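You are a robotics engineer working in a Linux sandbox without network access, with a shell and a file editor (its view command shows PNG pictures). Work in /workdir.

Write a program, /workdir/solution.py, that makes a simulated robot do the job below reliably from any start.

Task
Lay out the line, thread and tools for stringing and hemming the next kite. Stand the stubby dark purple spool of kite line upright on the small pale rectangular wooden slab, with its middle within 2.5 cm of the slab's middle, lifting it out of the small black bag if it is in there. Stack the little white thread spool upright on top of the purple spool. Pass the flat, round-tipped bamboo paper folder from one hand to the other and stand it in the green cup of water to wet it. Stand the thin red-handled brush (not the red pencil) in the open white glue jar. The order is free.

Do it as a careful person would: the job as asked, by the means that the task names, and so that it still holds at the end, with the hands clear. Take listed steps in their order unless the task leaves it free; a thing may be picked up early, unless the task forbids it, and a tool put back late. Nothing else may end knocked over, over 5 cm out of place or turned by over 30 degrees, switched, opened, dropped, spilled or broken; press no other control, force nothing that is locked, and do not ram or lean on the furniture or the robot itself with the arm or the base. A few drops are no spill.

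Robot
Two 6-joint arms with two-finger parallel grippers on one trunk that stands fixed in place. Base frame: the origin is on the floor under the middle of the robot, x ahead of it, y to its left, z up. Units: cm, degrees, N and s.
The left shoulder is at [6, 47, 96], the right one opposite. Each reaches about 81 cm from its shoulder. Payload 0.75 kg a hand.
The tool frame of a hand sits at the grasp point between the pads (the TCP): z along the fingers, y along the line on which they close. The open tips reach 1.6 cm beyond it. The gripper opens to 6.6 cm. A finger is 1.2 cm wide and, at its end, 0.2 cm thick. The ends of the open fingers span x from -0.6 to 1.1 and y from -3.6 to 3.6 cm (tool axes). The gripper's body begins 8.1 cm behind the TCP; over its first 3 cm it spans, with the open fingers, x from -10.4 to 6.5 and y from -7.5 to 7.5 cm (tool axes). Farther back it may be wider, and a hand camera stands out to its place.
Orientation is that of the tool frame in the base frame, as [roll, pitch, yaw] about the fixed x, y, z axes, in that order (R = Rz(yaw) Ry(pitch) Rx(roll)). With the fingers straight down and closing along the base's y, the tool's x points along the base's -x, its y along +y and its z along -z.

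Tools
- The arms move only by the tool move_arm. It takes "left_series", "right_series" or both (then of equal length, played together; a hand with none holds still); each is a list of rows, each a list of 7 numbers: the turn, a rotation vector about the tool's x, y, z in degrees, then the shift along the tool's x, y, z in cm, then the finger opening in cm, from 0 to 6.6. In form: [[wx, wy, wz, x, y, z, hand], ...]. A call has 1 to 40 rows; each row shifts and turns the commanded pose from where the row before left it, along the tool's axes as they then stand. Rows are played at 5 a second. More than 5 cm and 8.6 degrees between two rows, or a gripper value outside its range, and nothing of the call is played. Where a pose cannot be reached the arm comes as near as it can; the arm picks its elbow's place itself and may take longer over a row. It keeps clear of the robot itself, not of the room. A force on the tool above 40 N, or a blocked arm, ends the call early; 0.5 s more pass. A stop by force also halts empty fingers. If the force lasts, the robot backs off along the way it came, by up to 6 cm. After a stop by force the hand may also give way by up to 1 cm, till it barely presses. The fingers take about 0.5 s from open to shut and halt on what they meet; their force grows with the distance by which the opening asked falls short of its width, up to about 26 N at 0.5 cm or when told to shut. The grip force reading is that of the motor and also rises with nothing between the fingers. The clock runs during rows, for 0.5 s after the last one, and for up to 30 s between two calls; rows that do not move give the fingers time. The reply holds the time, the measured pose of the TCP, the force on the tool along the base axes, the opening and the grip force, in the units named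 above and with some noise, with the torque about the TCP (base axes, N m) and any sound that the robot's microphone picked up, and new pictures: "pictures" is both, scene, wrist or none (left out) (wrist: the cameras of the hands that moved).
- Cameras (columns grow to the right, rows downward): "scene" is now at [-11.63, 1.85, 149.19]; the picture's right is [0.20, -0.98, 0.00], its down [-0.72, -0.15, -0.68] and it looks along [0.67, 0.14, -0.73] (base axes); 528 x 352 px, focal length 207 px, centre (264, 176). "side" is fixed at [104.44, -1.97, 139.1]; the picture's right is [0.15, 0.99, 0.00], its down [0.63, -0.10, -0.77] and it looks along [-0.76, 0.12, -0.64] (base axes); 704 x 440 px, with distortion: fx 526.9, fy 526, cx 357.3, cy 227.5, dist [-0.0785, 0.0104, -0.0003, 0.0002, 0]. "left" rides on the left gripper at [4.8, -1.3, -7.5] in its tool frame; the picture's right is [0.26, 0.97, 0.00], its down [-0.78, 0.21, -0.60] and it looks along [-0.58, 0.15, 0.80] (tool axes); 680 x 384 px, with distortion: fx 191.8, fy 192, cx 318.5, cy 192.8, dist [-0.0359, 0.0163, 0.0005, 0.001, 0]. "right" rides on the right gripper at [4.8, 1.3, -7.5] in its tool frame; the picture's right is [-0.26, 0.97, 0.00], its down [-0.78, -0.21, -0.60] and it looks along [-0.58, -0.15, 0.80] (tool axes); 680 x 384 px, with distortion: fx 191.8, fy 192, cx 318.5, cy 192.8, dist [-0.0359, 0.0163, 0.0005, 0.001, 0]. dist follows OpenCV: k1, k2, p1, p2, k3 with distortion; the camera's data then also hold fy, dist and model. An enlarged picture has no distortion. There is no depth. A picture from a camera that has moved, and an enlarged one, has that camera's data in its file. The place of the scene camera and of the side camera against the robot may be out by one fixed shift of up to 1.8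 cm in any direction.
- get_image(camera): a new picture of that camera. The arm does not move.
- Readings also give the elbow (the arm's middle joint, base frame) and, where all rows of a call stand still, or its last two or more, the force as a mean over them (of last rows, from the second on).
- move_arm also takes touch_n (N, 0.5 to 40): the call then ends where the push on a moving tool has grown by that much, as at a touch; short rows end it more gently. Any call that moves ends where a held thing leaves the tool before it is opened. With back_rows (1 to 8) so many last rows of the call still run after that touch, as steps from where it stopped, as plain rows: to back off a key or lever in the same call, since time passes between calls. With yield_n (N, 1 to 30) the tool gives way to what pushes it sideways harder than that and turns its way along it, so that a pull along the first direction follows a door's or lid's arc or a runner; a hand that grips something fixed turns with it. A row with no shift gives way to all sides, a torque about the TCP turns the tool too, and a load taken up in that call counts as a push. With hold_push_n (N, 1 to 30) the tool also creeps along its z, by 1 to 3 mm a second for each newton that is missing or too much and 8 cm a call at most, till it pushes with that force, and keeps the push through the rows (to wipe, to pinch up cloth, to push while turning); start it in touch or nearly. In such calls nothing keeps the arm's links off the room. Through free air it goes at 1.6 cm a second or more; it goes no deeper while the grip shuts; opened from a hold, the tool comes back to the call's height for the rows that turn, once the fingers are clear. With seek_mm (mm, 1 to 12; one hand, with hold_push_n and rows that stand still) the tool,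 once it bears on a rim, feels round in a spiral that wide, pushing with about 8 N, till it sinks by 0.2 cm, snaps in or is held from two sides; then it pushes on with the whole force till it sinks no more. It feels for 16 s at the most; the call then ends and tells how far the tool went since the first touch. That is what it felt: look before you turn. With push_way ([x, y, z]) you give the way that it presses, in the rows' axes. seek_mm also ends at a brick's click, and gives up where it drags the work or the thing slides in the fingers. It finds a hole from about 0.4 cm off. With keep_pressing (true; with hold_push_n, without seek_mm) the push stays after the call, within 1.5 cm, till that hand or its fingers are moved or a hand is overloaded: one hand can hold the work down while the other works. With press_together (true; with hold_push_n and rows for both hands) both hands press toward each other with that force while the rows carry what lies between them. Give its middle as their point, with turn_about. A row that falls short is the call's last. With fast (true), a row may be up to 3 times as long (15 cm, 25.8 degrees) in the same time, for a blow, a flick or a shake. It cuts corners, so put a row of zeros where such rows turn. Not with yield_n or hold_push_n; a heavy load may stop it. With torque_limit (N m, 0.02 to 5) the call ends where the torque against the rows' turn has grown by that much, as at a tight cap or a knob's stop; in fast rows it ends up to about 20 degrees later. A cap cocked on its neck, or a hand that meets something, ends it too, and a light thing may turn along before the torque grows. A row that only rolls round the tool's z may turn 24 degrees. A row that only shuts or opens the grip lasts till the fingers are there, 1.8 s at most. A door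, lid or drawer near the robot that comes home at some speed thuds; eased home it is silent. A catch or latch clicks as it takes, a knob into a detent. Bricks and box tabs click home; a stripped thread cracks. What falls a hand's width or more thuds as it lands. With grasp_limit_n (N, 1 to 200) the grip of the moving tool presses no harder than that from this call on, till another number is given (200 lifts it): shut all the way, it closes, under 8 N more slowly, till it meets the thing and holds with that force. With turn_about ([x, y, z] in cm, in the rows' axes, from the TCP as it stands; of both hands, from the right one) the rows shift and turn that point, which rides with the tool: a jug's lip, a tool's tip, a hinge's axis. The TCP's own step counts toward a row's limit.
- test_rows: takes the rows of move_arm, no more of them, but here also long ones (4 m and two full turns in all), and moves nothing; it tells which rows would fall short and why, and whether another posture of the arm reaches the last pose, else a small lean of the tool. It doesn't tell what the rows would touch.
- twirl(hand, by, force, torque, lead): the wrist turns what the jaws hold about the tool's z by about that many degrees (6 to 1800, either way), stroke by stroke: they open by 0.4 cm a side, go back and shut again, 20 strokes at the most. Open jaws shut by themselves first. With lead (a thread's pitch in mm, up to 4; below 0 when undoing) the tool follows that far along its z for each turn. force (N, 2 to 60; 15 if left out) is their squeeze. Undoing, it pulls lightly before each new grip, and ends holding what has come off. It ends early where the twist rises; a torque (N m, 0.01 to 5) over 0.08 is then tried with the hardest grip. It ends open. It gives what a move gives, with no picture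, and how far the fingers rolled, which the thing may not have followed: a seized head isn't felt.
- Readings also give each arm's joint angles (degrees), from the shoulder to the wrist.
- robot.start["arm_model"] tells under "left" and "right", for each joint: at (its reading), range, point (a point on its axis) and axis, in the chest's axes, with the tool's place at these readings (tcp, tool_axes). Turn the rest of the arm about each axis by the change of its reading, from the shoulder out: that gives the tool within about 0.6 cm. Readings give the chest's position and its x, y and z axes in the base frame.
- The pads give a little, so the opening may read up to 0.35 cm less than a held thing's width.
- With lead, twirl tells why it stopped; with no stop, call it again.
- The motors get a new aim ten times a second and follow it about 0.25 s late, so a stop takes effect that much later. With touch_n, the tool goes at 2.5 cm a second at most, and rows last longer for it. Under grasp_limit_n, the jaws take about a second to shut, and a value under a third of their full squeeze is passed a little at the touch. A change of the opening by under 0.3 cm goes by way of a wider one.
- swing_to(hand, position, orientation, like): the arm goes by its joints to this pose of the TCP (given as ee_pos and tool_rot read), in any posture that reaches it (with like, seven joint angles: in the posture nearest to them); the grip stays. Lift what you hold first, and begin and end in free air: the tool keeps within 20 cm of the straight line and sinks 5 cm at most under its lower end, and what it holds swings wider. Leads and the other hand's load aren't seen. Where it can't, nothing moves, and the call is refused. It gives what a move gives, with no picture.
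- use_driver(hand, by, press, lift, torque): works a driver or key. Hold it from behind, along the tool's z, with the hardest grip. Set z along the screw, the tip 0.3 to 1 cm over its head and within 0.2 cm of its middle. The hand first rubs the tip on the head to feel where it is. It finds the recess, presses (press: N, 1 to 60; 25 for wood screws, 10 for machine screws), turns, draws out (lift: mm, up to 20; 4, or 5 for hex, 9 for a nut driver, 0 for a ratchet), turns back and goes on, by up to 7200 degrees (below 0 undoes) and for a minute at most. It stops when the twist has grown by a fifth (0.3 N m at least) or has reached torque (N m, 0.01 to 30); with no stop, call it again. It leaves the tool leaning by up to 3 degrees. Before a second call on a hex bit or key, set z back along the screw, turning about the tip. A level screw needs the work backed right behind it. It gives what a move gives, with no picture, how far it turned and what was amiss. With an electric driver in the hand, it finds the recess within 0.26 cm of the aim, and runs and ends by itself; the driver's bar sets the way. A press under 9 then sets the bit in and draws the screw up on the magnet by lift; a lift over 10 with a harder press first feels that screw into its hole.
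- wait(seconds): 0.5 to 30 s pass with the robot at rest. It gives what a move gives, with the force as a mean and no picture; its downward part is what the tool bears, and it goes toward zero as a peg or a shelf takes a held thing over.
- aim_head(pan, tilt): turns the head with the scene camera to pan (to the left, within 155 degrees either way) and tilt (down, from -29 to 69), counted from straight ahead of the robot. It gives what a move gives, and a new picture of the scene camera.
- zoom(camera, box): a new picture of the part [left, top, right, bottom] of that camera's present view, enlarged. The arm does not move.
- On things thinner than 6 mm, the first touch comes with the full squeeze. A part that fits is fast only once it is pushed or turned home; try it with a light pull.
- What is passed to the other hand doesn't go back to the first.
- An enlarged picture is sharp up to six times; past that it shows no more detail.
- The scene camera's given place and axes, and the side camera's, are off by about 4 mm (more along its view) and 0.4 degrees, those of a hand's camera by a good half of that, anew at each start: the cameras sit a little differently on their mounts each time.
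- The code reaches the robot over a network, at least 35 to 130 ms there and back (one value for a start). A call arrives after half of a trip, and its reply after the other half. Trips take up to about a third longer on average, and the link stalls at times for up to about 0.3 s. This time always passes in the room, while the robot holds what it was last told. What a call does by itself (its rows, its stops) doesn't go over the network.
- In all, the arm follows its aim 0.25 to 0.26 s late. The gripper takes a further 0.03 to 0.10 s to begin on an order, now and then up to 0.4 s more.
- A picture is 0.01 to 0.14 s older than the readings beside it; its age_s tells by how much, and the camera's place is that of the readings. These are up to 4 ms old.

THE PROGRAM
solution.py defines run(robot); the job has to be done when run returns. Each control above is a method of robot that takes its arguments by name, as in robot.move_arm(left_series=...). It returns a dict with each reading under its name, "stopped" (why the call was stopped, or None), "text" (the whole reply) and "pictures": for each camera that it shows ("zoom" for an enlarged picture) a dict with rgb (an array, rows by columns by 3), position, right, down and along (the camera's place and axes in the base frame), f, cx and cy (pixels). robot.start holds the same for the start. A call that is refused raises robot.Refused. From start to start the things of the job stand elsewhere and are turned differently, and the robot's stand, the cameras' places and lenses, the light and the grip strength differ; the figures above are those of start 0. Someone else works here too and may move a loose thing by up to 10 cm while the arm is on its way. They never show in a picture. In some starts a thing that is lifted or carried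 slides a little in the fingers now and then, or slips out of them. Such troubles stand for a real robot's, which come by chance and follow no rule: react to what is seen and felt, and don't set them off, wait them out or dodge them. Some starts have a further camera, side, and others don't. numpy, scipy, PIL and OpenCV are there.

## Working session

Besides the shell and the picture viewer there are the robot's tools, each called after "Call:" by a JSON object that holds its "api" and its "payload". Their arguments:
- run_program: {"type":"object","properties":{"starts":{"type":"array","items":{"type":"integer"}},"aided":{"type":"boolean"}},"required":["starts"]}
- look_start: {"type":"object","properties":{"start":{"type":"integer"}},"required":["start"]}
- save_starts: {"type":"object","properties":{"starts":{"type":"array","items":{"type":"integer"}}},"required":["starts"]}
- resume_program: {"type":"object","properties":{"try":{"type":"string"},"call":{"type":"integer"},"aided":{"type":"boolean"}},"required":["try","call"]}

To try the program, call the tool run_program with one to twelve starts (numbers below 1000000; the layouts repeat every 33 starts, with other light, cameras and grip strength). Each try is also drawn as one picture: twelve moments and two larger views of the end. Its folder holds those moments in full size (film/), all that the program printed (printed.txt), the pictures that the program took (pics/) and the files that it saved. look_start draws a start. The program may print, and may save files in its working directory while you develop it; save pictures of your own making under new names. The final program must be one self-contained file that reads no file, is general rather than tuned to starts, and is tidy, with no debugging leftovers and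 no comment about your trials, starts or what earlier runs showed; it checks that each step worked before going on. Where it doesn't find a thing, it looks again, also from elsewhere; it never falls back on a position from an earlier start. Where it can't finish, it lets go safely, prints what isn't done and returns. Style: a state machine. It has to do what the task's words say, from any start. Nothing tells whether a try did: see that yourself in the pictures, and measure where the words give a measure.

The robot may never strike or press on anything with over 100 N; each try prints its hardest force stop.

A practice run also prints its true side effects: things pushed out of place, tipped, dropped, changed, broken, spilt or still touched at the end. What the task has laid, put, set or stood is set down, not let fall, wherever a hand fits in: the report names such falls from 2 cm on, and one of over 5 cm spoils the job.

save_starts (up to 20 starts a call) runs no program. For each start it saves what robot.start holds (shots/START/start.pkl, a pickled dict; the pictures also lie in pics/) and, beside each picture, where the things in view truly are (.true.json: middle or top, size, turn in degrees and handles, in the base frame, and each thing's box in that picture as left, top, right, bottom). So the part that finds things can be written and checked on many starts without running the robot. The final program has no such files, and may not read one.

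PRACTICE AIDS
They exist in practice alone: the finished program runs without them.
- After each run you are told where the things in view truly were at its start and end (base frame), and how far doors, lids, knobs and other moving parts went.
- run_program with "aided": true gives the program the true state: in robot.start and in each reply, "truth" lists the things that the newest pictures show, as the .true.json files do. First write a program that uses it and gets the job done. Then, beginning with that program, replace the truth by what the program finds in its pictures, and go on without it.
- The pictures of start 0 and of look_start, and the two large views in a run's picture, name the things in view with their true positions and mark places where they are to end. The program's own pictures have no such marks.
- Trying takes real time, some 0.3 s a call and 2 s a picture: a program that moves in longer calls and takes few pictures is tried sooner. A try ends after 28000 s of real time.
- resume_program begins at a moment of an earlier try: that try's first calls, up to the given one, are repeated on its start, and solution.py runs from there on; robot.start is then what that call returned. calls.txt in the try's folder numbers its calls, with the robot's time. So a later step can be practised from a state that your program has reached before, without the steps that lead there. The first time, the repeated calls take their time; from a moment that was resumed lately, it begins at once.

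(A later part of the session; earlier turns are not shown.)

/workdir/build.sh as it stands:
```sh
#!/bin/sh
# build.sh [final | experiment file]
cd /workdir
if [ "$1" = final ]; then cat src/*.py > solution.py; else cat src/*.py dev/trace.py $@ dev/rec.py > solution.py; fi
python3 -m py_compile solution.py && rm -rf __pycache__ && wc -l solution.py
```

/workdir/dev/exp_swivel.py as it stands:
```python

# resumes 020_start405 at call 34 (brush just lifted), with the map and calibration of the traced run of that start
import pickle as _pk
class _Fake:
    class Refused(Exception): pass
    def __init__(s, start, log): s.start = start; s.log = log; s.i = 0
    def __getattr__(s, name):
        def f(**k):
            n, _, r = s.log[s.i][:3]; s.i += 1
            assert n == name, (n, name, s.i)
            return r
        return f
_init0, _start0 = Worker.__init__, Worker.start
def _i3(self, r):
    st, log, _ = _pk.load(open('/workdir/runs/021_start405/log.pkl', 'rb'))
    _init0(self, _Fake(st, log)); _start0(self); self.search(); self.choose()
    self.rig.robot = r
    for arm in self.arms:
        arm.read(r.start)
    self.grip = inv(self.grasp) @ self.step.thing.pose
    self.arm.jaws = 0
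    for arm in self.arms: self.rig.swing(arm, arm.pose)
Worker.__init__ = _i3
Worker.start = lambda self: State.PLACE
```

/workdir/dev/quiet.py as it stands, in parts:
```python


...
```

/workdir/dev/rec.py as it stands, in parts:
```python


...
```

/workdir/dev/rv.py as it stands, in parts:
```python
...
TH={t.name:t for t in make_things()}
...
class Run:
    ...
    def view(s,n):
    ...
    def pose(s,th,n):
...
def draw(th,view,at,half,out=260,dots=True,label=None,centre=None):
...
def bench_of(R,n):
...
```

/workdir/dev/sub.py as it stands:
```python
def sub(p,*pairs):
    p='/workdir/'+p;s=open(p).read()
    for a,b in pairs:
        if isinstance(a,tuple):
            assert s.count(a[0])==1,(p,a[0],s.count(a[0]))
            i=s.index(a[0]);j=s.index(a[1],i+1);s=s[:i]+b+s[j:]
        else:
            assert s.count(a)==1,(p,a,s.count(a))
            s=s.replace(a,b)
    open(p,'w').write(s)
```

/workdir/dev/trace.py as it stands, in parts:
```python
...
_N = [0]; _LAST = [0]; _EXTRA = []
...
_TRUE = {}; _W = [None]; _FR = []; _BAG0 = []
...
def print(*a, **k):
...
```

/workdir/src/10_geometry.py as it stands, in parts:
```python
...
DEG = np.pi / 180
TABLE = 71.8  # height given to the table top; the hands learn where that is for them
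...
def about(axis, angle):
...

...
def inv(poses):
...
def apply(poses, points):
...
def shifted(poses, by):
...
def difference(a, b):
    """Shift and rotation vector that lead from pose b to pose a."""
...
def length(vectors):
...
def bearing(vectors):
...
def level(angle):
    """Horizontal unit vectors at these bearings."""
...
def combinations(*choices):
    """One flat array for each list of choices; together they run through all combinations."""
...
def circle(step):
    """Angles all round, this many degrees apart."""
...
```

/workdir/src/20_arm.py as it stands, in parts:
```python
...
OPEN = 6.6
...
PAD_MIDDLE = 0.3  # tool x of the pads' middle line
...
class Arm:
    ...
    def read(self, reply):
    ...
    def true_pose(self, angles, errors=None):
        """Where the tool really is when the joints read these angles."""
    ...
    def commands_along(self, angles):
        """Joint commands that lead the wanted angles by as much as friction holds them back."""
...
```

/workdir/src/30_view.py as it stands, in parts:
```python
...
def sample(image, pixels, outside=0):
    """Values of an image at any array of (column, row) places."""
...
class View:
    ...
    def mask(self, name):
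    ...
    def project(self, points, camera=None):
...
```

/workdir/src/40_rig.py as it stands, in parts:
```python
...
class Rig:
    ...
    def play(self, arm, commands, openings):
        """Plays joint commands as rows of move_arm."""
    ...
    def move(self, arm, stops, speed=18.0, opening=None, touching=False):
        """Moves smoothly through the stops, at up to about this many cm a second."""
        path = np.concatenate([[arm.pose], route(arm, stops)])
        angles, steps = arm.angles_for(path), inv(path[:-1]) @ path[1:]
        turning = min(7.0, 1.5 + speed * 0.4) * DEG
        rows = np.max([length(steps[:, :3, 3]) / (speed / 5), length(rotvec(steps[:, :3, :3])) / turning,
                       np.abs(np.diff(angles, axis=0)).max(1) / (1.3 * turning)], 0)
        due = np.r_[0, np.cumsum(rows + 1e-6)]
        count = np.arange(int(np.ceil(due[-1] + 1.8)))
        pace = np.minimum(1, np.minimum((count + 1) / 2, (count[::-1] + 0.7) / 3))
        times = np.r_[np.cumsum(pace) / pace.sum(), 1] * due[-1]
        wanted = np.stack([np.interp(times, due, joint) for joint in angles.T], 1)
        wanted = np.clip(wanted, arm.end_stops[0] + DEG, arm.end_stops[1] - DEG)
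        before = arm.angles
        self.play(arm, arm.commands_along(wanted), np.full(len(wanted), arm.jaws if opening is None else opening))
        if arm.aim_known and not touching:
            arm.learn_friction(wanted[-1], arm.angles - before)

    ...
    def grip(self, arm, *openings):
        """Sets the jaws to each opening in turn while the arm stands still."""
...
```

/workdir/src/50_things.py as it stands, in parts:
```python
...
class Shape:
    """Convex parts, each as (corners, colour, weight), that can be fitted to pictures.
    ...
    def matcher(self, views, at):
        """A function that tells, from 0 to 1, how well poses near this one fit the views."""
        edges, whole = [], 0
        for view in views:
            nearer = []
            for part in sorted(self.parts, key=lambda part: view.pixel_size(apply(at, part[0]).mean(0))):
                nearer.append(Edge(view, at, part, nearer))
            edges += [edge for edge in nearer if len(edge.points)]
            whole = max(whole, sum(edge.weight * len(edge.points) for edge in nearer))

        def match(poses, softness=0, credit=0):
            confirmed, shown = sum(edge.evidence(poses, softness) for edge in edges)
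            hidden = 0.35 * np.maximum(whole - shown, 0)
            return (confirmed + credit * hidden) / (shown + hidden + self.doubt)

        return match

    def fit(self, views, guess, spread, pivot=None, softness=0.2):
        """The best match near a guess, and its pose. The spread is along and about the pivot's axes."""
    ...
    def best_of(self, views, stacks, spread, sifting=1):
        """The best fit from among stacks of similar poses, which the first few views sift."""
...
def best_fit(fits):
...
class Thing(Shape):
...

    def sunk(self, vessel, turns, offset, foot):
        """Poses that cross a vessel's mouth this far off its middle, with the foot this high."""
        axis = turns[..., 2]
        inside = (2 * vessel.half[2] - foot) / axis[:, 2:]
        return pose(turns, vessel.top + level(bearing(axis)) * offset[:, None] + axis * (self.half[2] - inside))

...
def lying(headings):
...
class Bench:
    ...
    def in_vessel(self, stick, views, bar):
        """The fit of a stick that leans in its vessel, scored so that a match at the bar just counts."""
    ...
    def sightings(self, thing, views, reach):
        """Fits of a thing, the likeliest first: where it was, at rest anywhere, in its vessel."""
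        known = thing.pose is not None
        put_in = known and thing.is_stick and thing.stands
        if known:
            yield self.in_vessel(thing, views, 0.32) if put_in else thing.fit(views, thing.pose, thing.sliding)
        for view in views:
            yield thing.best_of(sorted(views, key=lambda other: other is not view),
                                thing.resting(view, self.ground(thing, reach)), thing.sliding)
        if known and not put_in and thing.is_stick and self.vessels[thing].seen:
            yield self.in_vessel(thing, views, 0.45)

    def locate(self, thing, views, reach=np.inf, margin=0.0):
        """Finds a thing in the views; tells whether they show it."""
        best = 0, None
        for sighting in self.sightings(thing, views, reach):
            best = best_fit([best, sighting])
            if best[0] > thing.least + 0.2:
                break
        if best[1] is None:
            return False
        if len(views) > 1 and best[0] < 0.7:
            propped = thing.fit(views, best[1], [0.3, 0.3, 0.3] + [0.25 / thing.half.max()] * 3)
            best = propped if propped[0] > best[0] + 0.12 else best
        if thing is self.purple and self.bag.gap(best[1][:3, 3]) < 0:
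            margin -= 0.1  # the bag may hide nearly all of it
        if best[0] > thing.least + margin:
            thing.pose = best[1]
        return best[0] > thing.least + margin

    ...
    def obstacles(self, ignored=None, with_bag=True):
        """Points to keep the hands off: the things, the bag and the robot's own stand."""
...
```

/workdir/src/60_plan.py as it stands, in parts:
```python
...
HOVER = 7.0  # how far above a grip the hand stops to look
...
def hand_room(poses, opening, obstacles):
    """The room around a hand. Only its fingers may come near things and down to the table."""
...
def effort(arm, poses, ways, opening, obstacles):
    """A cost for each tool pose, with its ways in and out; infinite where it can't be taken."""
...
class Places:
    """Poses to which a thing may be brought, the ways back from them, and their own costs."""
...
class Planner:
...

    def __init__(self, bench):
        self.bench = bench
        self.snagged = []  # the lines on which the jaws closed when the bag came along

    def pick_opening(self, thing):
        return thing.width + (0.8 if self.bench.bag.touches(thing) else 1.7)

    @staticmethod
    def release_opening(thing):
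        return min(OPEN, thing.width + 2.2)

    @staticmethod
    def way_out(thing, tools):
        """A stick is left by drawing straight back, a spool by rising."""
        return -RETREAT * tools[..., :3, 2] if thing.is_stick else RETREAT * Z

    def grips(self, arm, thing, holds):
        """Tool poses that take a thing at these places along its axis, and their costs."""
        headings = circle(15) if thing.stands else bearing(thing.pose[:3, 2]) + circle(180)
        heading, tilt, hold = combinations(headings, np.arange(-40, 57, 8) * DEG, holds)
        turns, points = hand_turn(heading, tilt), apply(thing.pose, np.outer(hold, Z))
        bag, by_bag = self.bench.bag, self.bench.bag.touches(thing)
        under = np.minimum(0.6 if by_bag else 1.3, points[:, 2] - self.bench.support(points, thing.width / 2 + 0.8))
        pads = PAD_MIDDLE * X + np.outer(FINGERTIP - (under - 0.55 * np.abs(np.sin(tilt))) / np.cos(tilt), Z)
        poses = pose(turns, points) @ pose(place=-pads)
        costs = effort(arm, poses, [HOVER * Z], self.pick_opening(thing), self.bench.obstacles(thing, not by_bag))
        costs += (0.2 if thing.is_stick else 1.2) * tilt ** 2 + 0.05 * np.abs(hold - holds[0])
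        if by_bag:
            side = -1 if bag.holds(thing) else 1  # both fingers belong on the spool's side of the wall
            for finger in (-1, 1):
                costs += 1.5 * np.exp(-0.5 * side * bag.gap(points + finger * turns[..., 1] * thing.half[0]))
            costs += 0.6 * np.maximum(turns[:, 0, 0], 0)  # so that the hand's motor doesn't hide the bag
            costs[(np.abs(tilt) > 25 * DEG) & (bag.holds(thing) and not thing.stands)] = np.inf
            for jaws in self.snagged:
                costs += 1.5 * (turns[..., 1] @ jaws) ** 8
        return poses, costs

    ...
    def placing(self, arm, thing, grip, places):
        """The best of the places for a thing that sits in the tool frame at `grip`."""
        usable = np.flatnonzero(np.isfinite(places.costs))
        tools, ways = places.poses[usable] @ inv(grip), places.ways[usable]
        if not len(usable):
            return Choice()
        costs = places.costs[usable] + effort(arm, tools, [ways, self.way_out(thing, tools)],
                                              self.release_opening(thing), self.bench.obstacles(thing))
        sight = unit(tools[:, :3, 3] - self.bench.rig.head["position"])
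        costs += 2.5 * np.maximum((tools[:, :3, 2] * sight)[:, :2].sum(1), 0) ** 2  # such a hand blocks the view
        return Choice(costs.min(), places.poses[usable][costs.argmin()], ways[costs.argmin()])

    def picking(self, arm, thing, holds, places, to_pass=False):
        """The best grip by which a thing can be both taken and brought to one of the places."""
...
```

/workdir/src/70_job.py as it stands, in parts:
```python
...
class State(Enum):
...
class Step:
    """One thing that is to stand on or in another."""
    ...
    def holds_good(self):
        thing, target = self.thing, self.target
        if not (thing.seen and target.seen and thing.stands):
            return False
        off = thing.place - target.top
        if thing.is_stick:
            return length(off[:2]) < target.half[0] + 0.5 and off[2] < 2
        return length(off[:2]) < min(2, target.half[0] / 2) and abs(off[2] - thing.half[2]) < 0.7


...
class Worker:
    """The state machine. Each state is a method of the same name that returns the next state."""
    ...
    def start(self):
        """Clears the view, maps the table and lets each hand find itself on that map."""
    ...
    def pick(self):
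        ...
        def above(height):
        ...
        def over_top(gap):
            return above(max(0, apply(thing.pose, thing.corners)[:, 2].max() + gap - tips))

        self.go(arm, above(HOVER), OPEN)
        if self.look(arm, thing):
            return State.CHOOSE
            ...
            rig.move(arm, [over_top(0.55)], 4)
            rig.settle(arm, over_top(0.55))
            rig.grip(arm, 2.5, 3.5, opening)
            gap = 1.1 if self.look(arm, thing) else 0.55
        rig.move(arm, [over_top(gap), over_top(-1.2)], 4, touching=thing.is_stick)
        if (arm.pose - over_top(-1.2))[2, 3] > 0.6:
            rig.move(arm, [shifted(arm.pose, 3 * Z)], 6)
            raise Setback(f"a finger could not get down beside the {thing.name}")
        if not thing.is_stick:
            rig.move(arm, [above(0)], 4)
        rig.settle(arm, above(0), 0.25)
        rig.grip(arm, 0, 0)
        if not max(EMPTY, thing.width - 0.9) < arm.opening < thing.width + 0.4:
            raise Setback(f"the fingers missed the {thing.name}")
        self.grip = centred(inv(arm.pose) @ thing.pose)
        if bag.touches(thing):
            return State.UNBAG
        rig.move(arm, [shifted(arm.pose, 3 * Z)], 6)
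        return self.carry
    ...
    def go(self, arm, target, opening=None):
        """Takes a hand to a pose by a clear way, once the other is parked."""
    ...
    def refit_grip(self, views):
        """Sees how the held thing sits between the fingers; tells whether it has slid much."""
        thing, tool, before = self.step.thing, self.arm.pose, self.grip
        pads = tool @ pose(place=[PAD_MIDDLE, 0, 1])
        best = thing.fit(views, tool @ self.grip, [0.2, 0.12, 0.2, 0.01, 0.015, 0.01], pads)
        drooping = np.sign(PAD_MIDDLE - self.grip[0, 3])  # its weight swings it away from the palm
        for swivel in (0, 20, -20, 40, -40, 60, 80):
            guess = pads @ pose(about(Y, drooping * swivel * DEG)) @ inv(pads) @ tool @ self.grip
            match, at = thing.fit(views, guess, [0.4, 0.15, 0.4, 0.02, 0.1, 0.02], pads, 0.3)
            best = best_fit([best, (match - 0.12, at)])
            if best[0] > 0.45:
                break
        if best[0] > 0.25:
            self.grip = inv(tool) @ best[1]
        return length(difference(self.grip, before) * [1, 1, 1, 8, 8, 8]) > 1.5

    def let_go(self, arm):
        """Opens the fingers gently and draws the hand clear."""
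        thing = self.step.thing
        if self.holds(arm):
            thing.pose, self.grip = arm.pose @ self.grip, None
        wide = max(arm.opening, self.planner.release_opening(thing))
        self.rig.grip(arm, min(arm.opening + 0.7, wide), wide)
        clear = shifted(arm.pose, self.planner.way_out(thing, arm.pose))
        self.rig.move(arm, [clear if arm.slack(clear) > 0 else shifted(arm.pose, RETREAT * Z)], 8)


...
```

```bash
cd /workdir && python - <<'E'
exec(open('dev/sub.py').read())
sub('src/40_rig.py',('''        """Moves smoothly through the stops, at up to about this many cm a second."""
''','''        """Moves smoothly through the stops, at up to about this many cm a second.

        The jaws take their new opening only once the hand is above the vessels, or at its highest.
        """
'''),
('''        before = arm.angles
        self.play(arm, arm.commands_along(wanted), np.full(len(wanted), arm.jaws if opening is None else opening))
''','''        before, openings = arm.angles, np.full(len(wanted), arm.jaws)
        if opening is not None:
            openings[np.minimum(arm.true_pose(wanted)[:, 2, 3], TABLE + 13).argmax():] = opening
        self.play(arm, arm.commands_along(wanted), openings)
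'''))
sub('src/50_things.py',('''    def sunk(self, vessel, turns, offset, foot):
''','''    def on_rim(self, view, vessel):
        """Stacks of poses in which it might lie with one end on the table and the other on a vessel's rim."""
        point, colour = self.rests[0][1][0]
        veer, aside, lean = np.radians(combinations(range(-8, 9, 4), range(-72, 73, 9), range(26, 63, 4)))
        for toward, flip in zip(*combinations(circle(20), circle(180))):
            poses = self.sunk(vessel, about(Z, toward + veer) @ about(Y, lean), np.zeros(len(lean)), 0)
            poses = shifted(poses @ pose(about(X, flip)), 0.3 * Z - vessel.half[0] * level(toward + aside))
            yield poses[sample(view.mask(colour), view.project(apply(poses, [point])[:, 0])) > 0.2]

    def sunk(self, vessel, turns, offset, foot):
'''),
('''where it was, at rest anywhere, in its vessel."""''','''where it was, at rest anywhere, in its vessel, on a rim."""'''),
('''            yield self.in_vessel(thing, views, 0.45)
''','''            yield self.in_vessel(thing, views, 0.45)
        for vessel in self.vessels.values():
            if known and thing.is_stick and vessel.seen and len(views) > 1:
                match, at = thing.best_of(views, thing.on_rim(views[0], vessel), [0.3] * 3 + [0.03] * 3, sifting=3)
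                yield match - 0.1, at
'''),
('''        if len(views) > 1 and best[0] < 0.7:
''','''        if len(views) > 1 and best[0] < 0.7 and thing not in self.vessels.values():
'''))
sub('src/60_plan.py',('''        headings = circle(15) if thing.stands else bearing(thing.pose[:3, 2]) + circle(180)
''','''        headings = circle(15) if thing.stands and not thing.is_stick else bearing(thing.pose[:3, 2]) + circle(180)
'''),
('''    @staticmethod
    def release_opening(thing):
''','''    def hover_opening(self, thing, hover):
        """Wide open fingers leave the camera the best view, but need room all the way down."""
        stations = shifted(hover, np.outer(np.linspace(0, -HOVER, 4), Z))
        roomy = hand_room(stations[:-1], OPEN, self.bench.obstacles(thing, False)).min() > 1.5
        return OPEN if roomy else self.pick_opening(thing)

    @staticmethod
    def release_opening(thing):
'''))
sub('src/60_plan.py',('''        """Wide open fingers leave the camera the best view, but need room all the way down."""
        stations = shifted(hover, np.outer(np.linspace(0, -HOVER, 4), Z))
        roomy = hand_room(stations[:-1], OPEN, self.bench.obstacles(thing, False)).min() > 1.5
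        return OPEN if roomy else self.pick_opening(thing)
''','''        """Wide open fingers leave the camera the best view, where there is room for them."""
        room = hand_room(shifted(hover, [0 * Z, -2 * Z]), OPEN, self.bench.obstacles(thing, False))
        return OPEN if room.min() > 1 else self.pick_opening(thing)
'''),
('''        costs = effort(arm, poses, [HOVER * Z], self.pick_opening(thing), self.bench.obstacles(thing, not by_bag))
''','''        ways = [HOVER / 2 * Z, HOVER * Z]
        costs = effort(arm, poses, ways, self.pick_opening(thing), self.bench.obstacles(thing, not by_bag))
'''))
sub('src/70_job.py',('''            return length(off[:2]) < target.half[0] + 0.5 and off[2] < 2
''','''            return length(np.cross(thing.place - target.place, thing.pose[:3, 2])) < 2.5 and off[2] < 2
'''),
('''            return above(max(0, apply(thing.pose, thing.corners)[:, 2].max() + gap - tips))

        self.go(arm, above(HOVER), OPEN)
''','''            return above(np.clip(apply(thing.pose, thing.corners)[:, 2].max() + gap - tips, 0, HOVER - 1))

        self.go(arm, above(HOVER), self.planner.hover_opening(thing, above(HOVER)))
'''),
('''        if not thing.is_stick:
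            rig.move(arm, [above(0)], 4)
''','''        if not np.allclose(over_top(-1.2), above(0)):
            rig.move(arm, [above(0)], 4)
'''),
('(0, 20, -20, 40, -40, 60, 80)','(0, 20, -20, 40, -40, 60, 80, 100)'))
E
cat > /tmp/t.py <<'E'
exec(open('/workdir/dev/rv.py').read())
R0=Run('021_start405');B=bench_of(R0,24)
R=Run('025_start405');R.log=[None]*24+R.log
for ns in ((41,36,37),(44,43)):
    V=[R.view(k) for k in ns];t=time.time()
    for m,at in B.sightings(B.brush,V,np.inf):
        print(ns,round(m,2),at is not None and (at[:3,3],at[:3,2]),round(time.time()-t,1))
for ns in ((47,46),(77,76),(81,80),(94,89,90),(130,125,126)):
    V=[R.view(k) for k in ns]
    print(ns,[round(m,2) for m,at in B.sightings(B.cup,V,np.inf)])
# the swivel
e=[e for e in R.extra if e[0]=='refit' and e[1]==29][0]
tool,g0,g1=e[3:6];V=[R.view(29),R.view(28)];th=B.brush;pads=tool@pose(place=[PAD_MIDDLE,0,1])
print('true',apply(inv(tool),[e[6][0]]),'before',g0[:3,3],g0[:3,2],'after',g1[:3,3],g1[:3,2])
ims=[draw(th,v,tool@g1,14,500,centre=tool[:3,3]+4*tool[:3,2]) for v in V]
for s in (0,-1,-2,-3):
    m,at=th.fit(V,tool@g1@pose(place=s*Z),[0.4,0.15,0.4,0.02,0.1,0.02],pads,0.3);print(s,round(m,2),(inv(tool)@at)[:3,3],(inv(tool)@at)[:3,2])
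cv2.imwrite('/tmp/a.png',np.hstack(ims))
E
python /tmp/t.py
```

```text
(41, 36, 37) -0.03 (array([ 32.37,  12.50,  72.15]), array([-0.97,  0.23,  0.00])) 0.3
(41, 36, 37) 0.49 (array([ 50.95,  23.02,  72.15]), array([ 0.41,  0.91,  0.00])) 0.9
(41, 36, 37) 0.22 (array([ 50.27,  21.03,  72.15]), array([ 0.46,  0.89,  0.00])) 1.4
(41, 36, 37) 0.1 (array([ 48.04,  23.81,  72.15]), array([ 0.07,  1.00,  0.00])) 2.0
(41, 36, 37) 0.07 (array([ 52.61,  17.98,  78.64]), array([-0.46,  0.48,  0.75])) 2.2
(41, 36, 37) 0.65 (array([ 47.10,  22.18,  77.10]), array([-0.04,  0.81,  0.59])) 2.6
(41, 36, 37) -0.03 (array([ 52.37,  29.49,  75.88]), array([-0.13, -0.87,  0.47])) 2.9
(44, 43) -0.02 (array([ 31.99,  12.48,  72.15]), array([-0.98,  0.22,  0.00])) 0.1
(44, 43) 0.4 (array([ 51.24,  22.69,  72.15]), array([ 0.45,  0.89,  0.00])) 0.7
(44, 43) 0.15 (array([ 46.65,  15.07,  72.15]), array([-0.74, -0.68,  0.00])) 1.2
(44, 43) 0.12 (array([ 51.81,  17.69,  79.15]), array([-0.63,  0.01,  0.78])) 1.4
(44, 43) 0.55 (array([ 47.74,  22.18,  76.88]), array([ 0.03,  0.82,  0.57])) 1.7
(44, 43) -0.02 (array([ 42.55,  16.40,  75.68]), array([-0.82, -0.37, -0.44])) 1.9
(47, 46) [-0.07, 0.14, 0.04]
(77, 76) [-0.04, 0.25, 0.26]
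(81, 80) [-0.01, 0.22, 0.21]
(94, 89, 90) [0.02, 0.22, 0.03, 0]
(130, 125, 126) [0.02, 0.21, 0.03, 0]
true [[ 3.11 -0.00  6.01]] before [-2.18  0.00  1.67] [ 0.99 -0.00 -0.14] after [ 2.25 -0.05  3.44] [-0.35  0.00 -0.94]
0 0.53 [ 2.34 -0.07  3.73] [-0.36 -0.00 -0.93]
-1 0.56 [ 2.66 -0.06  4.62] [-0.37  0.00 -0.93]
-2 0.59 [ 2.92 -0.05  5.33] [-0.37  0.00 -0.93]
-3 0.58 [ 3.26 -0.06  6.20] [-0.35 -0.01 -0.94]
```

```bash
cd /workdir && python - <<'E'
exec(open('dev/sub.py').read())
rim='''        for vessel in self.vessels.values():
            if known and thing.is_stick and vessel.seen and len(views) > 1:
                match, at = thing.best_of(views, thing.on_rim(views[0], vessel), [0.3] * 3 + [0.03] * 3, sifting=3)
                yield match - 0.1, at
'''
sub('src/50_things.py',(rim,''),('''        for view in views:
            yield thing.best_of(sorted(''',rim+'''        for view in views:
            yield thing.best_of(sorted('''),
('''Fits of a thing, the likeliest first: where it was, at rest anywhere, in its vessel, on a rim.''','''Fits of a thing in turn: where it was, fallen on a rim, at rest anywhere, in its vessel.'''))
s=open('src/70_job.py').read()
a=s.index('        thing, tool, before = self.step.thing, self.arm.pose, self.grip');b=s.index('    def let_go(')
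s=s[:a]+'''        thing, tool = self.step.thing, self.arm.pose
        before, pads = tool @ self.grip, tool @ pose(place=[PAD_MIDDLE, 0, 1])
        best = thing.fit(views, before, [0.2, 0.12, 0.2, 0.01, 0.015, 0.01], pads)
        drooping = np.sign(PAD_MIDDLE - self.grip[0, 3])  # its weight swings it away from the palm
        for swivel in (0, 20, -20, 40, -40, 60, 80, 100):
            guess = pads @ pose(about(Y, drooping * swivel * DEG)) @ inv(pads) @ before
            match, at = thing.fit(views, guess, [0.4, 0.15, 0.4, 0.02, 0.1, 0.02], pads, 0.3)
            best = best_fit([best, (match - 0.12, at)])
            if best[0] > 0.45:
                break
        if best[0] < 0.25:
            return False
        slid = length(difference(best[1], before) * [1, 1, 1, 8, 8, 8]) > 1.5
        if slid and thing.is_stick:  # it may have run out lengthwise as well
            best = thing.fit(views, best[1], [0.1, 0.1, 1.5, 0.01, 0.01, 0.02], best[1])
        self.grip = inv(tool) @ best[1]
        return slid

'''+s[b:]
open('src/70_job.py','w').write(s)
E
cat > dev/trefit.py <<'E'
"""replay of all refits with the present source"""
exec(open('/workdir/dev/rv.py').read())
from types import SimpleNamespace as NS
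from multiprocessing import Pool
def job(d):
    R=Run(d.split('/')[-1]);out=[]
    if R.name.startswith('025'): R.log=[None]*24+R.log
    for e in R.extra:
        if e[0]=='refit' and e[6]:
            _,n,name,tool,g0,g1,(c,t)=e
            w=NS(step=NS(thing=TH[name]),arm=NS(pose=tool),grip=g0)
            slid=Worker.refit_grip(w,[R.view(n),R.view(n-1)]);R.cache={}
            c=apply(inv(tool),[c])[0]
            out.append((R.name,n,name,bool(slid),round(float(length(c-g1[:3,3])),2),round(float(length(c-w.grip[:3,3])),2)))
    return out
cv2.setNumThreads(1)
rows=sum(Pool(2).map(job,sorted(sum([glob.glob('/workdir/runs/'+a) for a in sys.argv[1:]],[]))),[])
print(len(rows),np.mean([r[4:] for r in rows],0))
for r in rows:
    if r[3] or r[5]>0.9: print(r)
E
time python dev/trefit.py '012_*' '013_*' '014_*' '019_*' '025_*'
```

```text
406 [ 0.18  0.19]
('012_start224', 77, 'paper folder', True, 0.35, 5.76)
('013_start270', 37, 'brush', True, 0.25, 0.22)
('013_start270', 70, 'paper folder', False, 1.11, 1.11)
('013_start272', 79, 'paper folder', False, 1.01, 1.04)
('014_start284', 133, 'paper folder', False, 1.0, 1.0)
('019_start321', 38, 'brush', True, 0.37, 0.38)
('019_start321', 111, 'paper folder', False, 1.16, 1.16)
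('025_start405', 29, 'brush', True, 2.72, 0.81)
real	0m30.231s
user	0m49.580s
sys	0m6.616s
```

```bash
cd /workdir && python - <<'E'
s=open('dev/tsurvey.py').read()
s=s.replace("        R.cache={}\n","""        for th,v in B.vessels.items():
            if th.seen and th.stands:
                d=length(np.cross(th.place-v.place,th.pose[:3,2]))
                out.append(('cross '+th.name,True,-round(float(d),2),'%s/%d'%(R.name[-3:],n),0 if Step(th,v,'',()).holds_good() else 9,0))
        R.cache={}
""")
open('dev/tsurvey.py','w').write(s)
E
time timeout 570 python dev/tsurvey.py '013_*' '014_*' '019_*'
```

```text
('brush', False) 37 med 0.77 t0.7 0.65@275/15 0.66@282/15 0.66@321/71 0.71@270/15 0.71@276/15 OFF []
('brush', True) 136 med 0.61 t0.6 0.42@282/96 0.43@282/132 0.43@282/166 0.44@282/192 0.45@282/50 OFF []
('cross brush', True) 136 med -0.59 t0.0 -1.63@270/99 -1.57@287/135 -1.55@287/73 -1.55@287/96 -1.25@270/53 OFF []
('cross paper folder', True) 103 med -0.18 t0.0 -1.26@321/203 -1.25@283/92 -1.22@321/177 -0.85@265/93 -0.84@265/121 OFF []
('cup', False) 173 med 0.72 t0.1 0.54@282/132 0.54@282/166 0.54@282/192 0.54@282/96 0.54@283/125 OFF []
('folder', False) 70 med 0.83 t2.9 0.46@288/50 0.47@288/15 0.57@321/15 0.57@321/71 0.58@321/50 OFF [(0.46, '288/50', 99), (0.47, '288/15', 99)]
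('folder', True) 103 med 0.86 t0.3 0.77@264/149 0.77@300/116 0.79@264/124 0.79@287/135 0.79@300/142 OFF [(0.82, '280/128', 2.1), (0.82, '280/153', 2.1), (0.82, '280/92', 2.1), (0.87, '283/92', 2.4)]
('jar', False) 173 med 0.7 t0.3 0.56@287/135 0.56@287/15 0.57@287/158 0.57@287/50 0.57@287/73 OFF []
('purple', False) 173 med 0.63 t0.7 0.26@271/15 0.28@271/92 0.28@337/15 0.29@271/51 0.29@304/51 OFF []
('slab', False) 173 med 0.92 t0.4 0.73@276/142 0.73@309/145 0.75@309/116 0.75@337/156 0.76@276/116 OFF []
('white', False) 173 med 0.83 t0.8 0.46@282/15 0.46@282/96 0.47@282/132 0.47@282/50 0.49@282/166 OFF []
real	6m27.391s
user	12m14.081s
sys	0m4.449s
```

```bash
cd /workdir && cat > /tmp/t.py <<'E'
exec(open('/workdir/dev/rv.py').read())
from multiprocessing import Pool
def job(d):
    R=Run(d.split('/')[-1]);out=[]
    if R.name.startswith('025'): R.log=[None]*24+R.log
    for e in R.extra:
        if e[0]=='refit' and e[6]:
            _,n,name,tool,g0,g1,(c,t)=e;th=TH[name];V=[R.view(n),R.view(n-1)];R.cache={}
            pads=tool@pose(place=[PAD_MIDDLE,0,1]);dr=np.sign(PAD_MIDDLE-g0[0,3])
            m0=th.fit(V,tool@g0,[0.2, 0.12, 0.2, 0.01, 0.015, 0.01],pads)[0]
            ms=[th.fit(V,pads@pose(about(Y,dr*s*DEG))@inv(pads)@tool@g0,[0.4, 0.15, 0.4, 0.02, 0.1, 0.02],pads,.3)[0] for s in (0,20,-20,40,-40,60,80,100)]
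            out.append((name,round(m0,2),R.name[-3:],n,np.array(ms)))
    return out
cv2.setNumThreads(1)
rows=sorted(sum(Pool(2).map(job,sorted(sum([glob.glob('/workdir/runs/'+a) for a in sys.argv[1:]],[]))),[]),key=lambda r:r[:4])
for k in sorted({r[0] for r in rows}):
    rr=[r for r in rows if r[0]==k]
    print(k,len(rr),'max false',np.max([r[4] for r in rr if r[1]>.4],0),'90%',np.percentile([r[4] for r in rr if r[1]>.4],90,0))
    for r in rr[:6]: print('   ',r[1:4],r[4])
E
python /tmp/t.py '012_*' '013_*' '014_*' '019_*' '025_*'
```

```text
brush 48 max false [ 0.82  0.81  0.78  0.70  0.32  0.22  0.21  0.20] 90% [ 0.79  0.78  0.71  0.16  0.26  0.09  0.14  0.15]
    (-0.12, '321', 38) [ 0.13  0.73  0.04  0.53  0.04  0.05  0.02 -0.02]
    (-0.04, '405', 29) [-0.02  0.05  0.25  0.03  0.39  0.04  0.47  0.47]
    (-0.03, '270', 37) [ 0.03  0.03  0.03  0.73  0.05  0.69  0.55 -0.02]
    (0.28, '280', 38) [ 0.75  0.74  0.50  0.29  0.14  0.03  0.08  0.01]
    (0.38, '203', 79) [ 0.71  0.76  0.37  0.33  0.24  0.06  0.08  0.14]
    (0.55, '221', 141) [ 0.44  0.71  0.41  0.53  0.19  0.04  0.12  0.13]
paper folder 182 max false [ 0.89  0.85  0.87  0.49  0.72  0.34  0.30  0.40] 90% [ 0.77  0.76  0.73  0.32  0.26  0.16  0.17  0.19]
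    (0.33, '270', 70) [ 0.34  0.49  0.04  0.23 -0.07  0.18  0.15  0.15]
    (0.35, '270', 75) [ 0.45 -0.02  0.53 -0.09  0.42 -0.11 -0.11 -0.16]
    (0.39, '337', 72) [ 0.35  0.43  0.39 -0.05  0.28 -0.05 -0.06 -0.08]
    (0.41, '229', 66) [ 0.43  0.04  0.35  0.18  0.12  0.05  0.04  0.05]
    (0.41, '270', 78) [ 0.40  0.05  0.37 -0.05  0.25 -0.05 -0.11 -0.18]
    (0.41, '272', 79) [ 0.42  0.37  0.44  0.03  0.24 -0.02  0.01  0.06]
purple spool 88 max false [ 0.71  0.80  0.78  0.47  0.47  0.30  0.32  0.28] 90% [ 0.67  0.69  0.69  0.41  0.41  0.26  0.24  0.24]
    (0.33, '278', 107) [ 0.33  0.26  0.25  0.27  0.16  0.13  0.19  0.23]
    (0.34, '212', 110) [ 0.34  0.27  0.29  0.23  0.20  0.12  0.21  0.25]
    (0.36, '212', 107) [ 0.36  0.16  0.32  0.18  0.27  0.12  0.24  0.26]
    (0.42, '226', 115) [ 0.39  0.33  0.53  0.15  0.32  0.17  0.12  0.18]
    (0.45, '278', 104) [ 0.44  0.28  0.28  0.21  0.17  0.15  0.22  0.28]
    (0.46, '226', 112) [ 0.46  0.46  0.35  0.41  0.13  0.13  0.21  0.14]
white spool 88 max false [ 0.81  0.78  0.80  0.61  0.50  0.50  0.40  0.36] 90% [ 0.76  0.70  0.72  0.41  0.41  0.42  0.33  0.32]
    (0.48, '280', 140) [ 0.50  0.54  0.46  0.40  0.47  0.22  0.24  0.15]
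    (0.55, '277', 107) [ 0.55  0.46  0.51  0.24  0.42  0.32  0.32  0.29]
    (0.56, '288', 146) [ 0.55  0.24  0.50  0.39  0.20  0.23  0.22  0.20]
    (0.57, '278', 129) [ 0.57  0.25  0.34  0.31  0.28  0.36  0.31  0.29]
    (0.57, '288', 149) [ 0.56  0.42  0.28  0.40  0.31  0.26  0.26  0.19]
    (0.58, '277', 110) [ 0.58  0.51  0.43  0.33  0.34  0.30  0.33  0.33]
```

```bash
cd /workdir && grep -n -E "^ 7[0-9] " runs/012_start224/trace.txt | cut -c1-150; cat > /tmp/t.py <<'E'
exec(open('/workdir/dev/rv.py').read())
from types import SimpleNamespace as NS
R=Run('012_start224')
e=[e for e in R.extra if e[0]=='refit' and e[1]==77][0]
_,n,name,tool,g0,g1,(c,t)=e;th=TH[name];V=[R.view(n),R.view(n-1)]
_f=Shape.fit
def fit(s,*a):
    r=_f(s,*a);print(round(r[0],2),difference(inv(tool)@r[1],g0)*[1,1,1,57,57,57]);return r
Shape.fit=fit
w=NS(step=NS(thing=th),arm=NS(pose=tool),grip=g0)
print(Worker.refit_grip(w,V))
cv2.imwrite('/tmp/a.png',np.hstack([draw(th,v,tool@g,11,380,centre=c) for g in (g1,w.grip) for v in V]))
E
python /tmp/t.py
```

```text
82: 70   move left 2 [42.40 -8.26 84.75] tilt 40 head 0 err [-0.13 -0.01 -0.05] slack 18 HELD [-0.12 -0.13  0.07] 50/49
83: 71   grip left 0.59
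84: 72   grip right 4.29
85: 73   move right 1 [ 42.02 -19.75  84.07] tilt 41 head -91 err [ 0.02 -0.14 -0.37] slack 35 HELD [ 0.05 -0.03  0.13] 50/50
86: 73 == PLACE paper folder left cpu 24
87: 74   move right 1 [ 42.00 -37.00 100.00] tilt 20 head 70 err [-0.01  0.07  0.26] slack 53 HELD [0.15 0.01 0.11] 50/50
88: 75   move left 3 [44.45 40.28 95.54] tilt 11 head 30 err [ 0.13 -0.25  0.32] slack 48 HELD [ 0.11 -0.03  0.18] 79/84
89: 76   learn left [ 0.02  0.00  0.04  0.03 -0.08 -0.06] res 0.01 sd 0.20
90: 77   refit 0.41 [-0.10  0.05 -0.04 -0.33 -0.35 -0.14] w 0.59 HELD [ 0.23 -0.06  0.26] 80/84
91: 77   loc cup True 0.81 [43.09 38.11 76.05] ax[0.00 0.00 1.00] d0.01
92: 78   move left 2 [44.49 40.35 91.49] tilt 11 head 29 err [ 0.15 -0.08  0.23] slack 55 HELD [ 0.23 -0.07  0.29] 79/84
93: 79   learn left [-0.01 -0.00  0.01  0.02 -0.06 -0.06] res 0.06 sd 0.18
0.43 [-0.10  0.06 -0.05 -0.31 -0.31 -0.14]
0.43 [-0.18  0.07  0.11 -0.40 -1.43  0.71]
0.41 [-0.16  0.06 -0.31  0.37  3.83  0.80]
0.49 [-0.37  0.10  0.32 -0.65 -3.55 -0.06]
0.22 [ 2.93 -0.37 -1.60  4.02 40.36 -1.90]
0.55 [ -2.32   0.38  -0.37  -4.88 -34.54  -0.17]
0.22 [ 3.82 -0.62 -2.92  5.18 61.76 -2.12]
0.1 [ 4.55 -0.42 -3.31  3.41 79.46 -1.75]
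0.15 [ 4.72 -0.45 -4.65  2.93 94.69 -3.27]
0.45 [ -4.72   0.85   3.20  -4.50 -34.58  -2.67]
True
```

View /tmp/a.png

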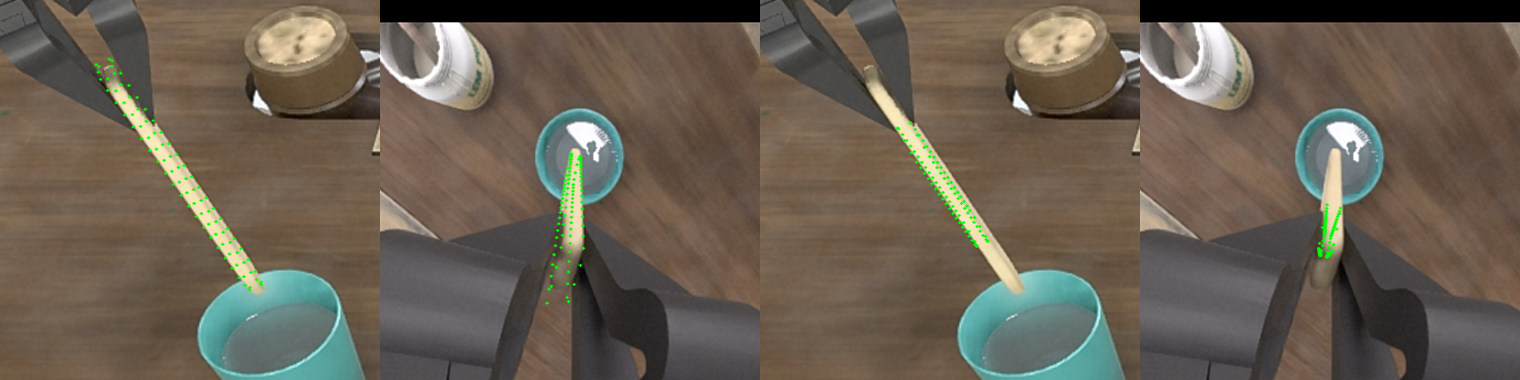

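```bash
cd /workdir && python - <<'E'
exec(open('dev/sub.py').read())
sub('src/70_job.py',('            if best[0] > 0.45:\n','            if best[0] > (0.45 if swivel else 0.3):\n'))
sub('src/60_plan.py',('''# such a hand blocks the view
''','''# such a hand blocks the view
        if thing.is_stick:  # seen edge on, a swivel between the fingers would not show
            costs += 0.4 * (np.abs((tools[:, :3, 1] * sight).sum(1)) < 0.35)
'''))
E
python dev/trefit.py '012_*' '013_*' '014_*' '019_*' '025_*'; ./build.sh dev/exp_swivel.py dev/quiet.py
```

```text
406 [ 0.18  0.17]
('013_start270', 37, 'brush', True, 0.25, 0.22)
('013_start272', 79, 'paper folder', False, 1.01, 1.04)
('014_start284', 133, 'paper folder', False, 1.0, 1.0)
('019_start321', 38, 'brush', True, 0.37, 0.38)
('019_start321', 111, 'paper folder', False, 1.16, 1.16)
('025_start405', 29, 'brush', True, 2.72, 0.81)
1836 solution.py
```

Call:
{"api": "resume_program", "payload": {"try": "020_start405", "call": 35, "aided": true}}

```text
start 405: the program ran to its end; ended at 270 s after 131 calls; force stops 0; side effects: none; picture: runs/026_start405/film.png
truly, at the start (base frame, cm): line spool middle [57.5, -20.1, 73.8], turned -34.0 degrees; dye sample board middle [40.6, -5.2, 72.2], turned 16.0 degrees; thread spool middle [27.9, -3.5, 73.9], turned -84.0 degrees; bamboo paper folder middle [38.0, -22.5, 72.1], turned 20.0 degrees; rinse cup middle [48.5, 31.4, 76.1], turned -34.0 degrees; glue brush middle [33.1, 12.7, 72.1], turned -13.0 degrees; glue jar middle [54.2, 18.0, 76.4], turned -118.0 degrees; paper offcut middle [54.0, -3.7, 72.0], its own corners [[51.8, 0.2, 71.8], [52.8, -5.0, 72.2], [55.7, -8.0, 71.8], [54.9, 2.4, 71.8]], 100% lying open; paper offcut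 middle [57.2, -0.3, 71.9], its own corners [[55.0, 2.7, 71.8], [51.9, 0.4, 71.8], [60.8, -3.6, 71.8], [60.5, -0.3, 71.8]], 100% lying open; paper offcut middle [60.2, 3.0, 71.9], its own corners [[58.2, 4.3, 72.3], [58.5, 0.6, 71.9], [61.7, -0.5, 71.8], [61.8, 5.4, 71.8]], 100% lying open; paper offcut middle [53.5, -10.8, 72.0], its own corners [[49.9, -9.4, 71.8], [51.0, -12.0, 71.8], [54.4, -12.3, 72.1], [56.8, -9.5, 71.8]], 100% lying open; paper offcut middle [57.3, -8.5, 72.0], its own corners [[55.2, -7.7, 71.9], [55.7, -8.7, 71.9], [59.5, -10.0, 71.8], [58.1, -7.8, 71.8]], 100% lying open; paper offcut middle [59.7, -6.4, 72.0], its own corners [[59.2, -3.9, 71.8], [58.3, -8.0, 71.8], [60.8, -7.3, 72.0], [60.9, -5.3, 71.8]], 100% lying open
truly, at the end (base frame, cm): line spool middle [40.6, -5.2, 74.7], turned 67.0 degrees; dye sample board middle [40.6, -5.2, 72.2], turned 16.0 degrees; thread spool middle [40.5, -5.3, 78.8], turned 108.0 degrees; bamboo paper folder middle [49.4, 33.0, 78.7], turned -118.0 degrees; rinse cup middle [48.5, 31.4, 76.1], turned -34.0 degrees; glue brush middle [52.7, 16.8, 80.7], turned 38.0 degrees; glue jar middle [54.2, 18.0, 76.4], turned -118.0 degrees
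All done.
purple [0.0, 0.0, 2.5] t0|white [-0.1, -0.1, 4.1] t0|folder [0.9, 1.6, 2.6] t55|brush [-1.5, -1.2, 4.3] t99 bag [0.8, -0.8, 0.0] tries [0, 1, 1, 1] 0
```

```bash
cd /workdir && sed -n '27,48p' runs/026_start405/trace.txt | cut -c1-170; grep -n "" runs/025_start405/calls.txt | sed -n '33,56p' | tr '\n' ';'; cat > dev/exp_rim.py <<'E'

_i4 = Worker.__init__
def _i5(self, r):
    _i4(self, r); self.grip = None; self.arm.jaws = OPEN; self.steps = self.steps[:1]
Worker.__init__ = _i5
Worker.start = lambda self: State.SURVEY
E
./build.sh dev/exp_swivel.py dev/exp_rim.py dev/quiet.py
```

```text
 26 == PLACE brush left cpu 11
 27   move left 1 [53.56 16.68 94.62] tilt 71 head 84 err [ 0.04  0.05 -0.41] slack 22 HELD [ 5.30 -0.04  4.39] 79/163
 28   learn left [-0.05 -0.04 -0.03  0.07  0.02  0.15] res 0.80 sd 1.07
 29   refit 0.37 [  5.04  -0.06   3.71   0.28 103.70  -0.41] w 0.53 HELD [0.28 0.01 0.63] 3/163
 29   loc glue jar True 0.80 [53.11 17.56 76.40] ax[0.00 0.00 1.00] d0.10
 29 == PLACE brush left cpu 11
 30   move left 3 [50.50 15.51 97.90] tilt 16 head -108 err [ 0.07 -0.02 -0.88] slack 38 HELD [-0.08  0.07  0.48] 80/95
 31   learn left [-0.10 -0.09 -0.04 -0.02  0.10 -0.02] res 0.18 sd 0.32
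 32   refit 0.58 [-0.05  0.08  0.34 -0.15 -0.47 -0.47] w 0.53 HELD [0.08 0.07 0.08] 80/95
 32   loc glue jar True 0.75 [53.09 17.56 76.40] ax[0.00 0.00 1.00] d0.02
 33   move left 2 [50.52 15.71 93.80] tilt 16 head -108 err [ 0.02  0.08 -0.20] slack 37 HELD [0.09 0.19 0.04] 79/95
 34   learn left [ 0.03 -0.04 -0.00  0.03  0.02 -0.02] res 0.27 sd 0.29
 36   move left 1 [50.73 15.83 87.21] tilt 16 head -108 err [ 0.00  0.06 -0.11] slack 34 HELD [0.12 0.19 0.01] 79/95
 37   grip left 2.73
 38   move left 1 [50.27 17.84 93.61] tilt 16 head -108 err [-0.15  0.20 -0.80] slack 40 
 38 == SURVEY brush left cpu 12
 39   move left 1 [ 38.00  42.00 100.00] tilt 20 head -75 err [-0.13  0.18  0.04] slack 55 
 40   learn left [ 0.04 -0.00  0.01  0.04 -0.07 -0.04] res 0.02 sd 0.13
 41   learn right [ 0.10 -0.09 -0.02  0.03  0.06  0.08] res 0.22 sd 0.37
 45   loc slab True 0.95 [39.50 -5.63 72.25] ax[0.00 0.00 1.00] d0.01
 45   loc cup True 0.83 [47.59 31.08 76.05] ax[0.00 0.00 1.00] d0.02
 45   loc glue jar True 0.76 [53.14 17.56 76.40] ax[0.00 0.00 1.00] d0.04
33:33 54.5 s move_arm;34:34 56.4 s move_arm;35:35 63.1 s move_arm;36:36 72.9 s swing_to;37:37 73.8 s swing_to;38:38 75.3 s move_arm;39:39 75.5 s get_image;40:40 75.9 s zoom;41:41 82.5 s move_arm;42:42 83.6 s move_arm;43:43 85.1 s move_arm;44:44 87.3 s move_arm;45:45 88.2 s swing_to;46:46 91.2 s move_arm;47:47 91.4 s get_image;48:48 91.7 s get_image;49:49 91.9 s zoom;50:50 92.0 s zoom;51:51 92.2 s zoom;52:52 92.4 s zoom;53:53 98.3 s move_arm;54:54 98.4 s get_image;55:55 98.7 s zoom;56:56 102.1 s move_arm;1842 solution.py
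```

Call:
{"api": "resume_program", "payload": {"try": "025_start405", "call": 46, "aided": true}}

```text
start 405: the program ran to its end; ended at 121 s after 13 calls; force stops 0; side effects: none; picture: runs/027_start405/film.png
truly, at the start (base frame, cm): line spool middle [57.5, -20.1, 73.8], turned -34.0 degrees; dye sample board middle [40.6, -5.2, 72.2], turned 16.0 degrees; thread spool middle [27.9, -3.5, 73.9], turned -84.0 degrees; bamboo paper folder middle [38.0, -22.5, 72.1], turned 20.0 degrees; rinse cup middle [48.5, 31.4, 76.1], turned -34.0 degrees; glue brush middle [33.1, 12.7, 72.1], turned -13.0 degrees; glue jar middle [54.2, 18.0, 76.4], turned -118.0 degrees; paper offcut middle [54.0, -3.7, 72.0], its own corners [[51.8, 0.2, 71.8], [52.8, -5.0, 72.2], [55.7, -8.0, 71.8], [54.9, 2.4, 71.8]], 100% lying open; paper offcut middle [57.2, -0.3, 71.9], its own corners [[55.0, 2.7, 71.8], [51.9, 0.4, 71.8], [60.8, -3.6, 71.8], [60.5, -0.3, 71.8]], 100% lying open; paper offcut middle [60.2, 3.0, 71.9], its own corners [[58.2, 4.3, 72.3], [58.5, 0.6, 71.9], [61.7, -0.5, 71.8], [61.8, 5.4, 71.8]], 100% lying open; paper offcut middle [53.5, -10.8, 72.0], its own corners [[49.9, -9.4, 71.8], [51.0, -12.0, 71.8], [54.4, -12.3, 72.1], [56.8, -9.5, 71.8]], 100% lying open; paper offcut middle [57.3, -8.5, 72.0], its own corners [[55.2, -7.7, 71.9], [55.7, -8.7, 71.9], [59.5, -10.0, 71.8], [58.1, -7.8, 71.8]], 100% lying open; paper offcut middle [59.7, -6.4, 72.0], its own corners [[59.2, -3.9, 71.8], [58.3, -8.0, 71.8], [60.8, -7.3, 72.0], [60.9, -5.3, 71.8]], 100% lying open
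truly, at the end (base frame, cm): line spool middle [57.5, -20.1, 73.8], turned -34.0 degrees; dye sample board middle [40.6, -5.2, 72.2], turned 16.0 degrees; thread spool middle [27.9, -3.5, 73.9], turned -84.0 degrees; bamboo paper folder middle [38.0, -22.5, 72.1], turned 20.0 degrees; rinse cup middle [48.5, 31.4, 76.1], turned -34.0 degrees; glue brush middle [54.4, 16.1, 80.7], turned 113.0 degrees; glue jar middle [54.2, 18.0, 76.4], turned -118.0 degrees
All done.
purple [16.9, -14.9, 1.6] t0 bag [0.0, 0.0, 0.0] tries [0] 0
```

```bash
cd /workdir && cat > dev/exp_drop.py <<'E'

# lets the brush fall by a vessel, several times, to practise picking it up there
_i0, _place0 = Worker.__init__, Worker.place
def _i1(self, r):
    _i0(self, r); self.steps = self.steps[:1]; self.drops = 5
    self.dice = np.random.default_rng(int(r.start['left_ee_pos'][0] * 100))
def _place(self):
    if not self.drops: return _place0(self)
    self.drops -= 1; self.step.tries = 0; d = self.dice; B = self.bench; arm = self.arm
    v = (B.cup, B.jar)[d.integers(2)]; n = 60
    a = d.uniform(0, 6.28, n)
    place = v.top + level(a) * d.uniform(5, 8, (n, 1)); place[:, 2] = TABLE + 11.5
    poses = pose(lying(a + d.uniform(-1.2, 1.2, n) + np.pi * d.integers(2, size=n)) @ about(Z, np.pi * d.integers(2, size=n)), place)
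    spot = self.planner.placing(arm, B.brush, self.grip, Places(poses, np.zeros((n, 3)), d.uniform(0, 50, n)))
    if not spot: return _place0(self)
    self.go(arm, spot.pose @ inv(self.grip)); self.let_go(arm)
    t = _TRUE['glue brush']; print('drop', v.name, np.round(t['centre'], 1).tolist(), _N[0], end='; ')
    return State.SURVEY
Worker.__init__, Worker.place = _i1, _place
E
./build.sh dev/exp_drop.py dev/quiet.py
```

```text
1831 solution.py
```

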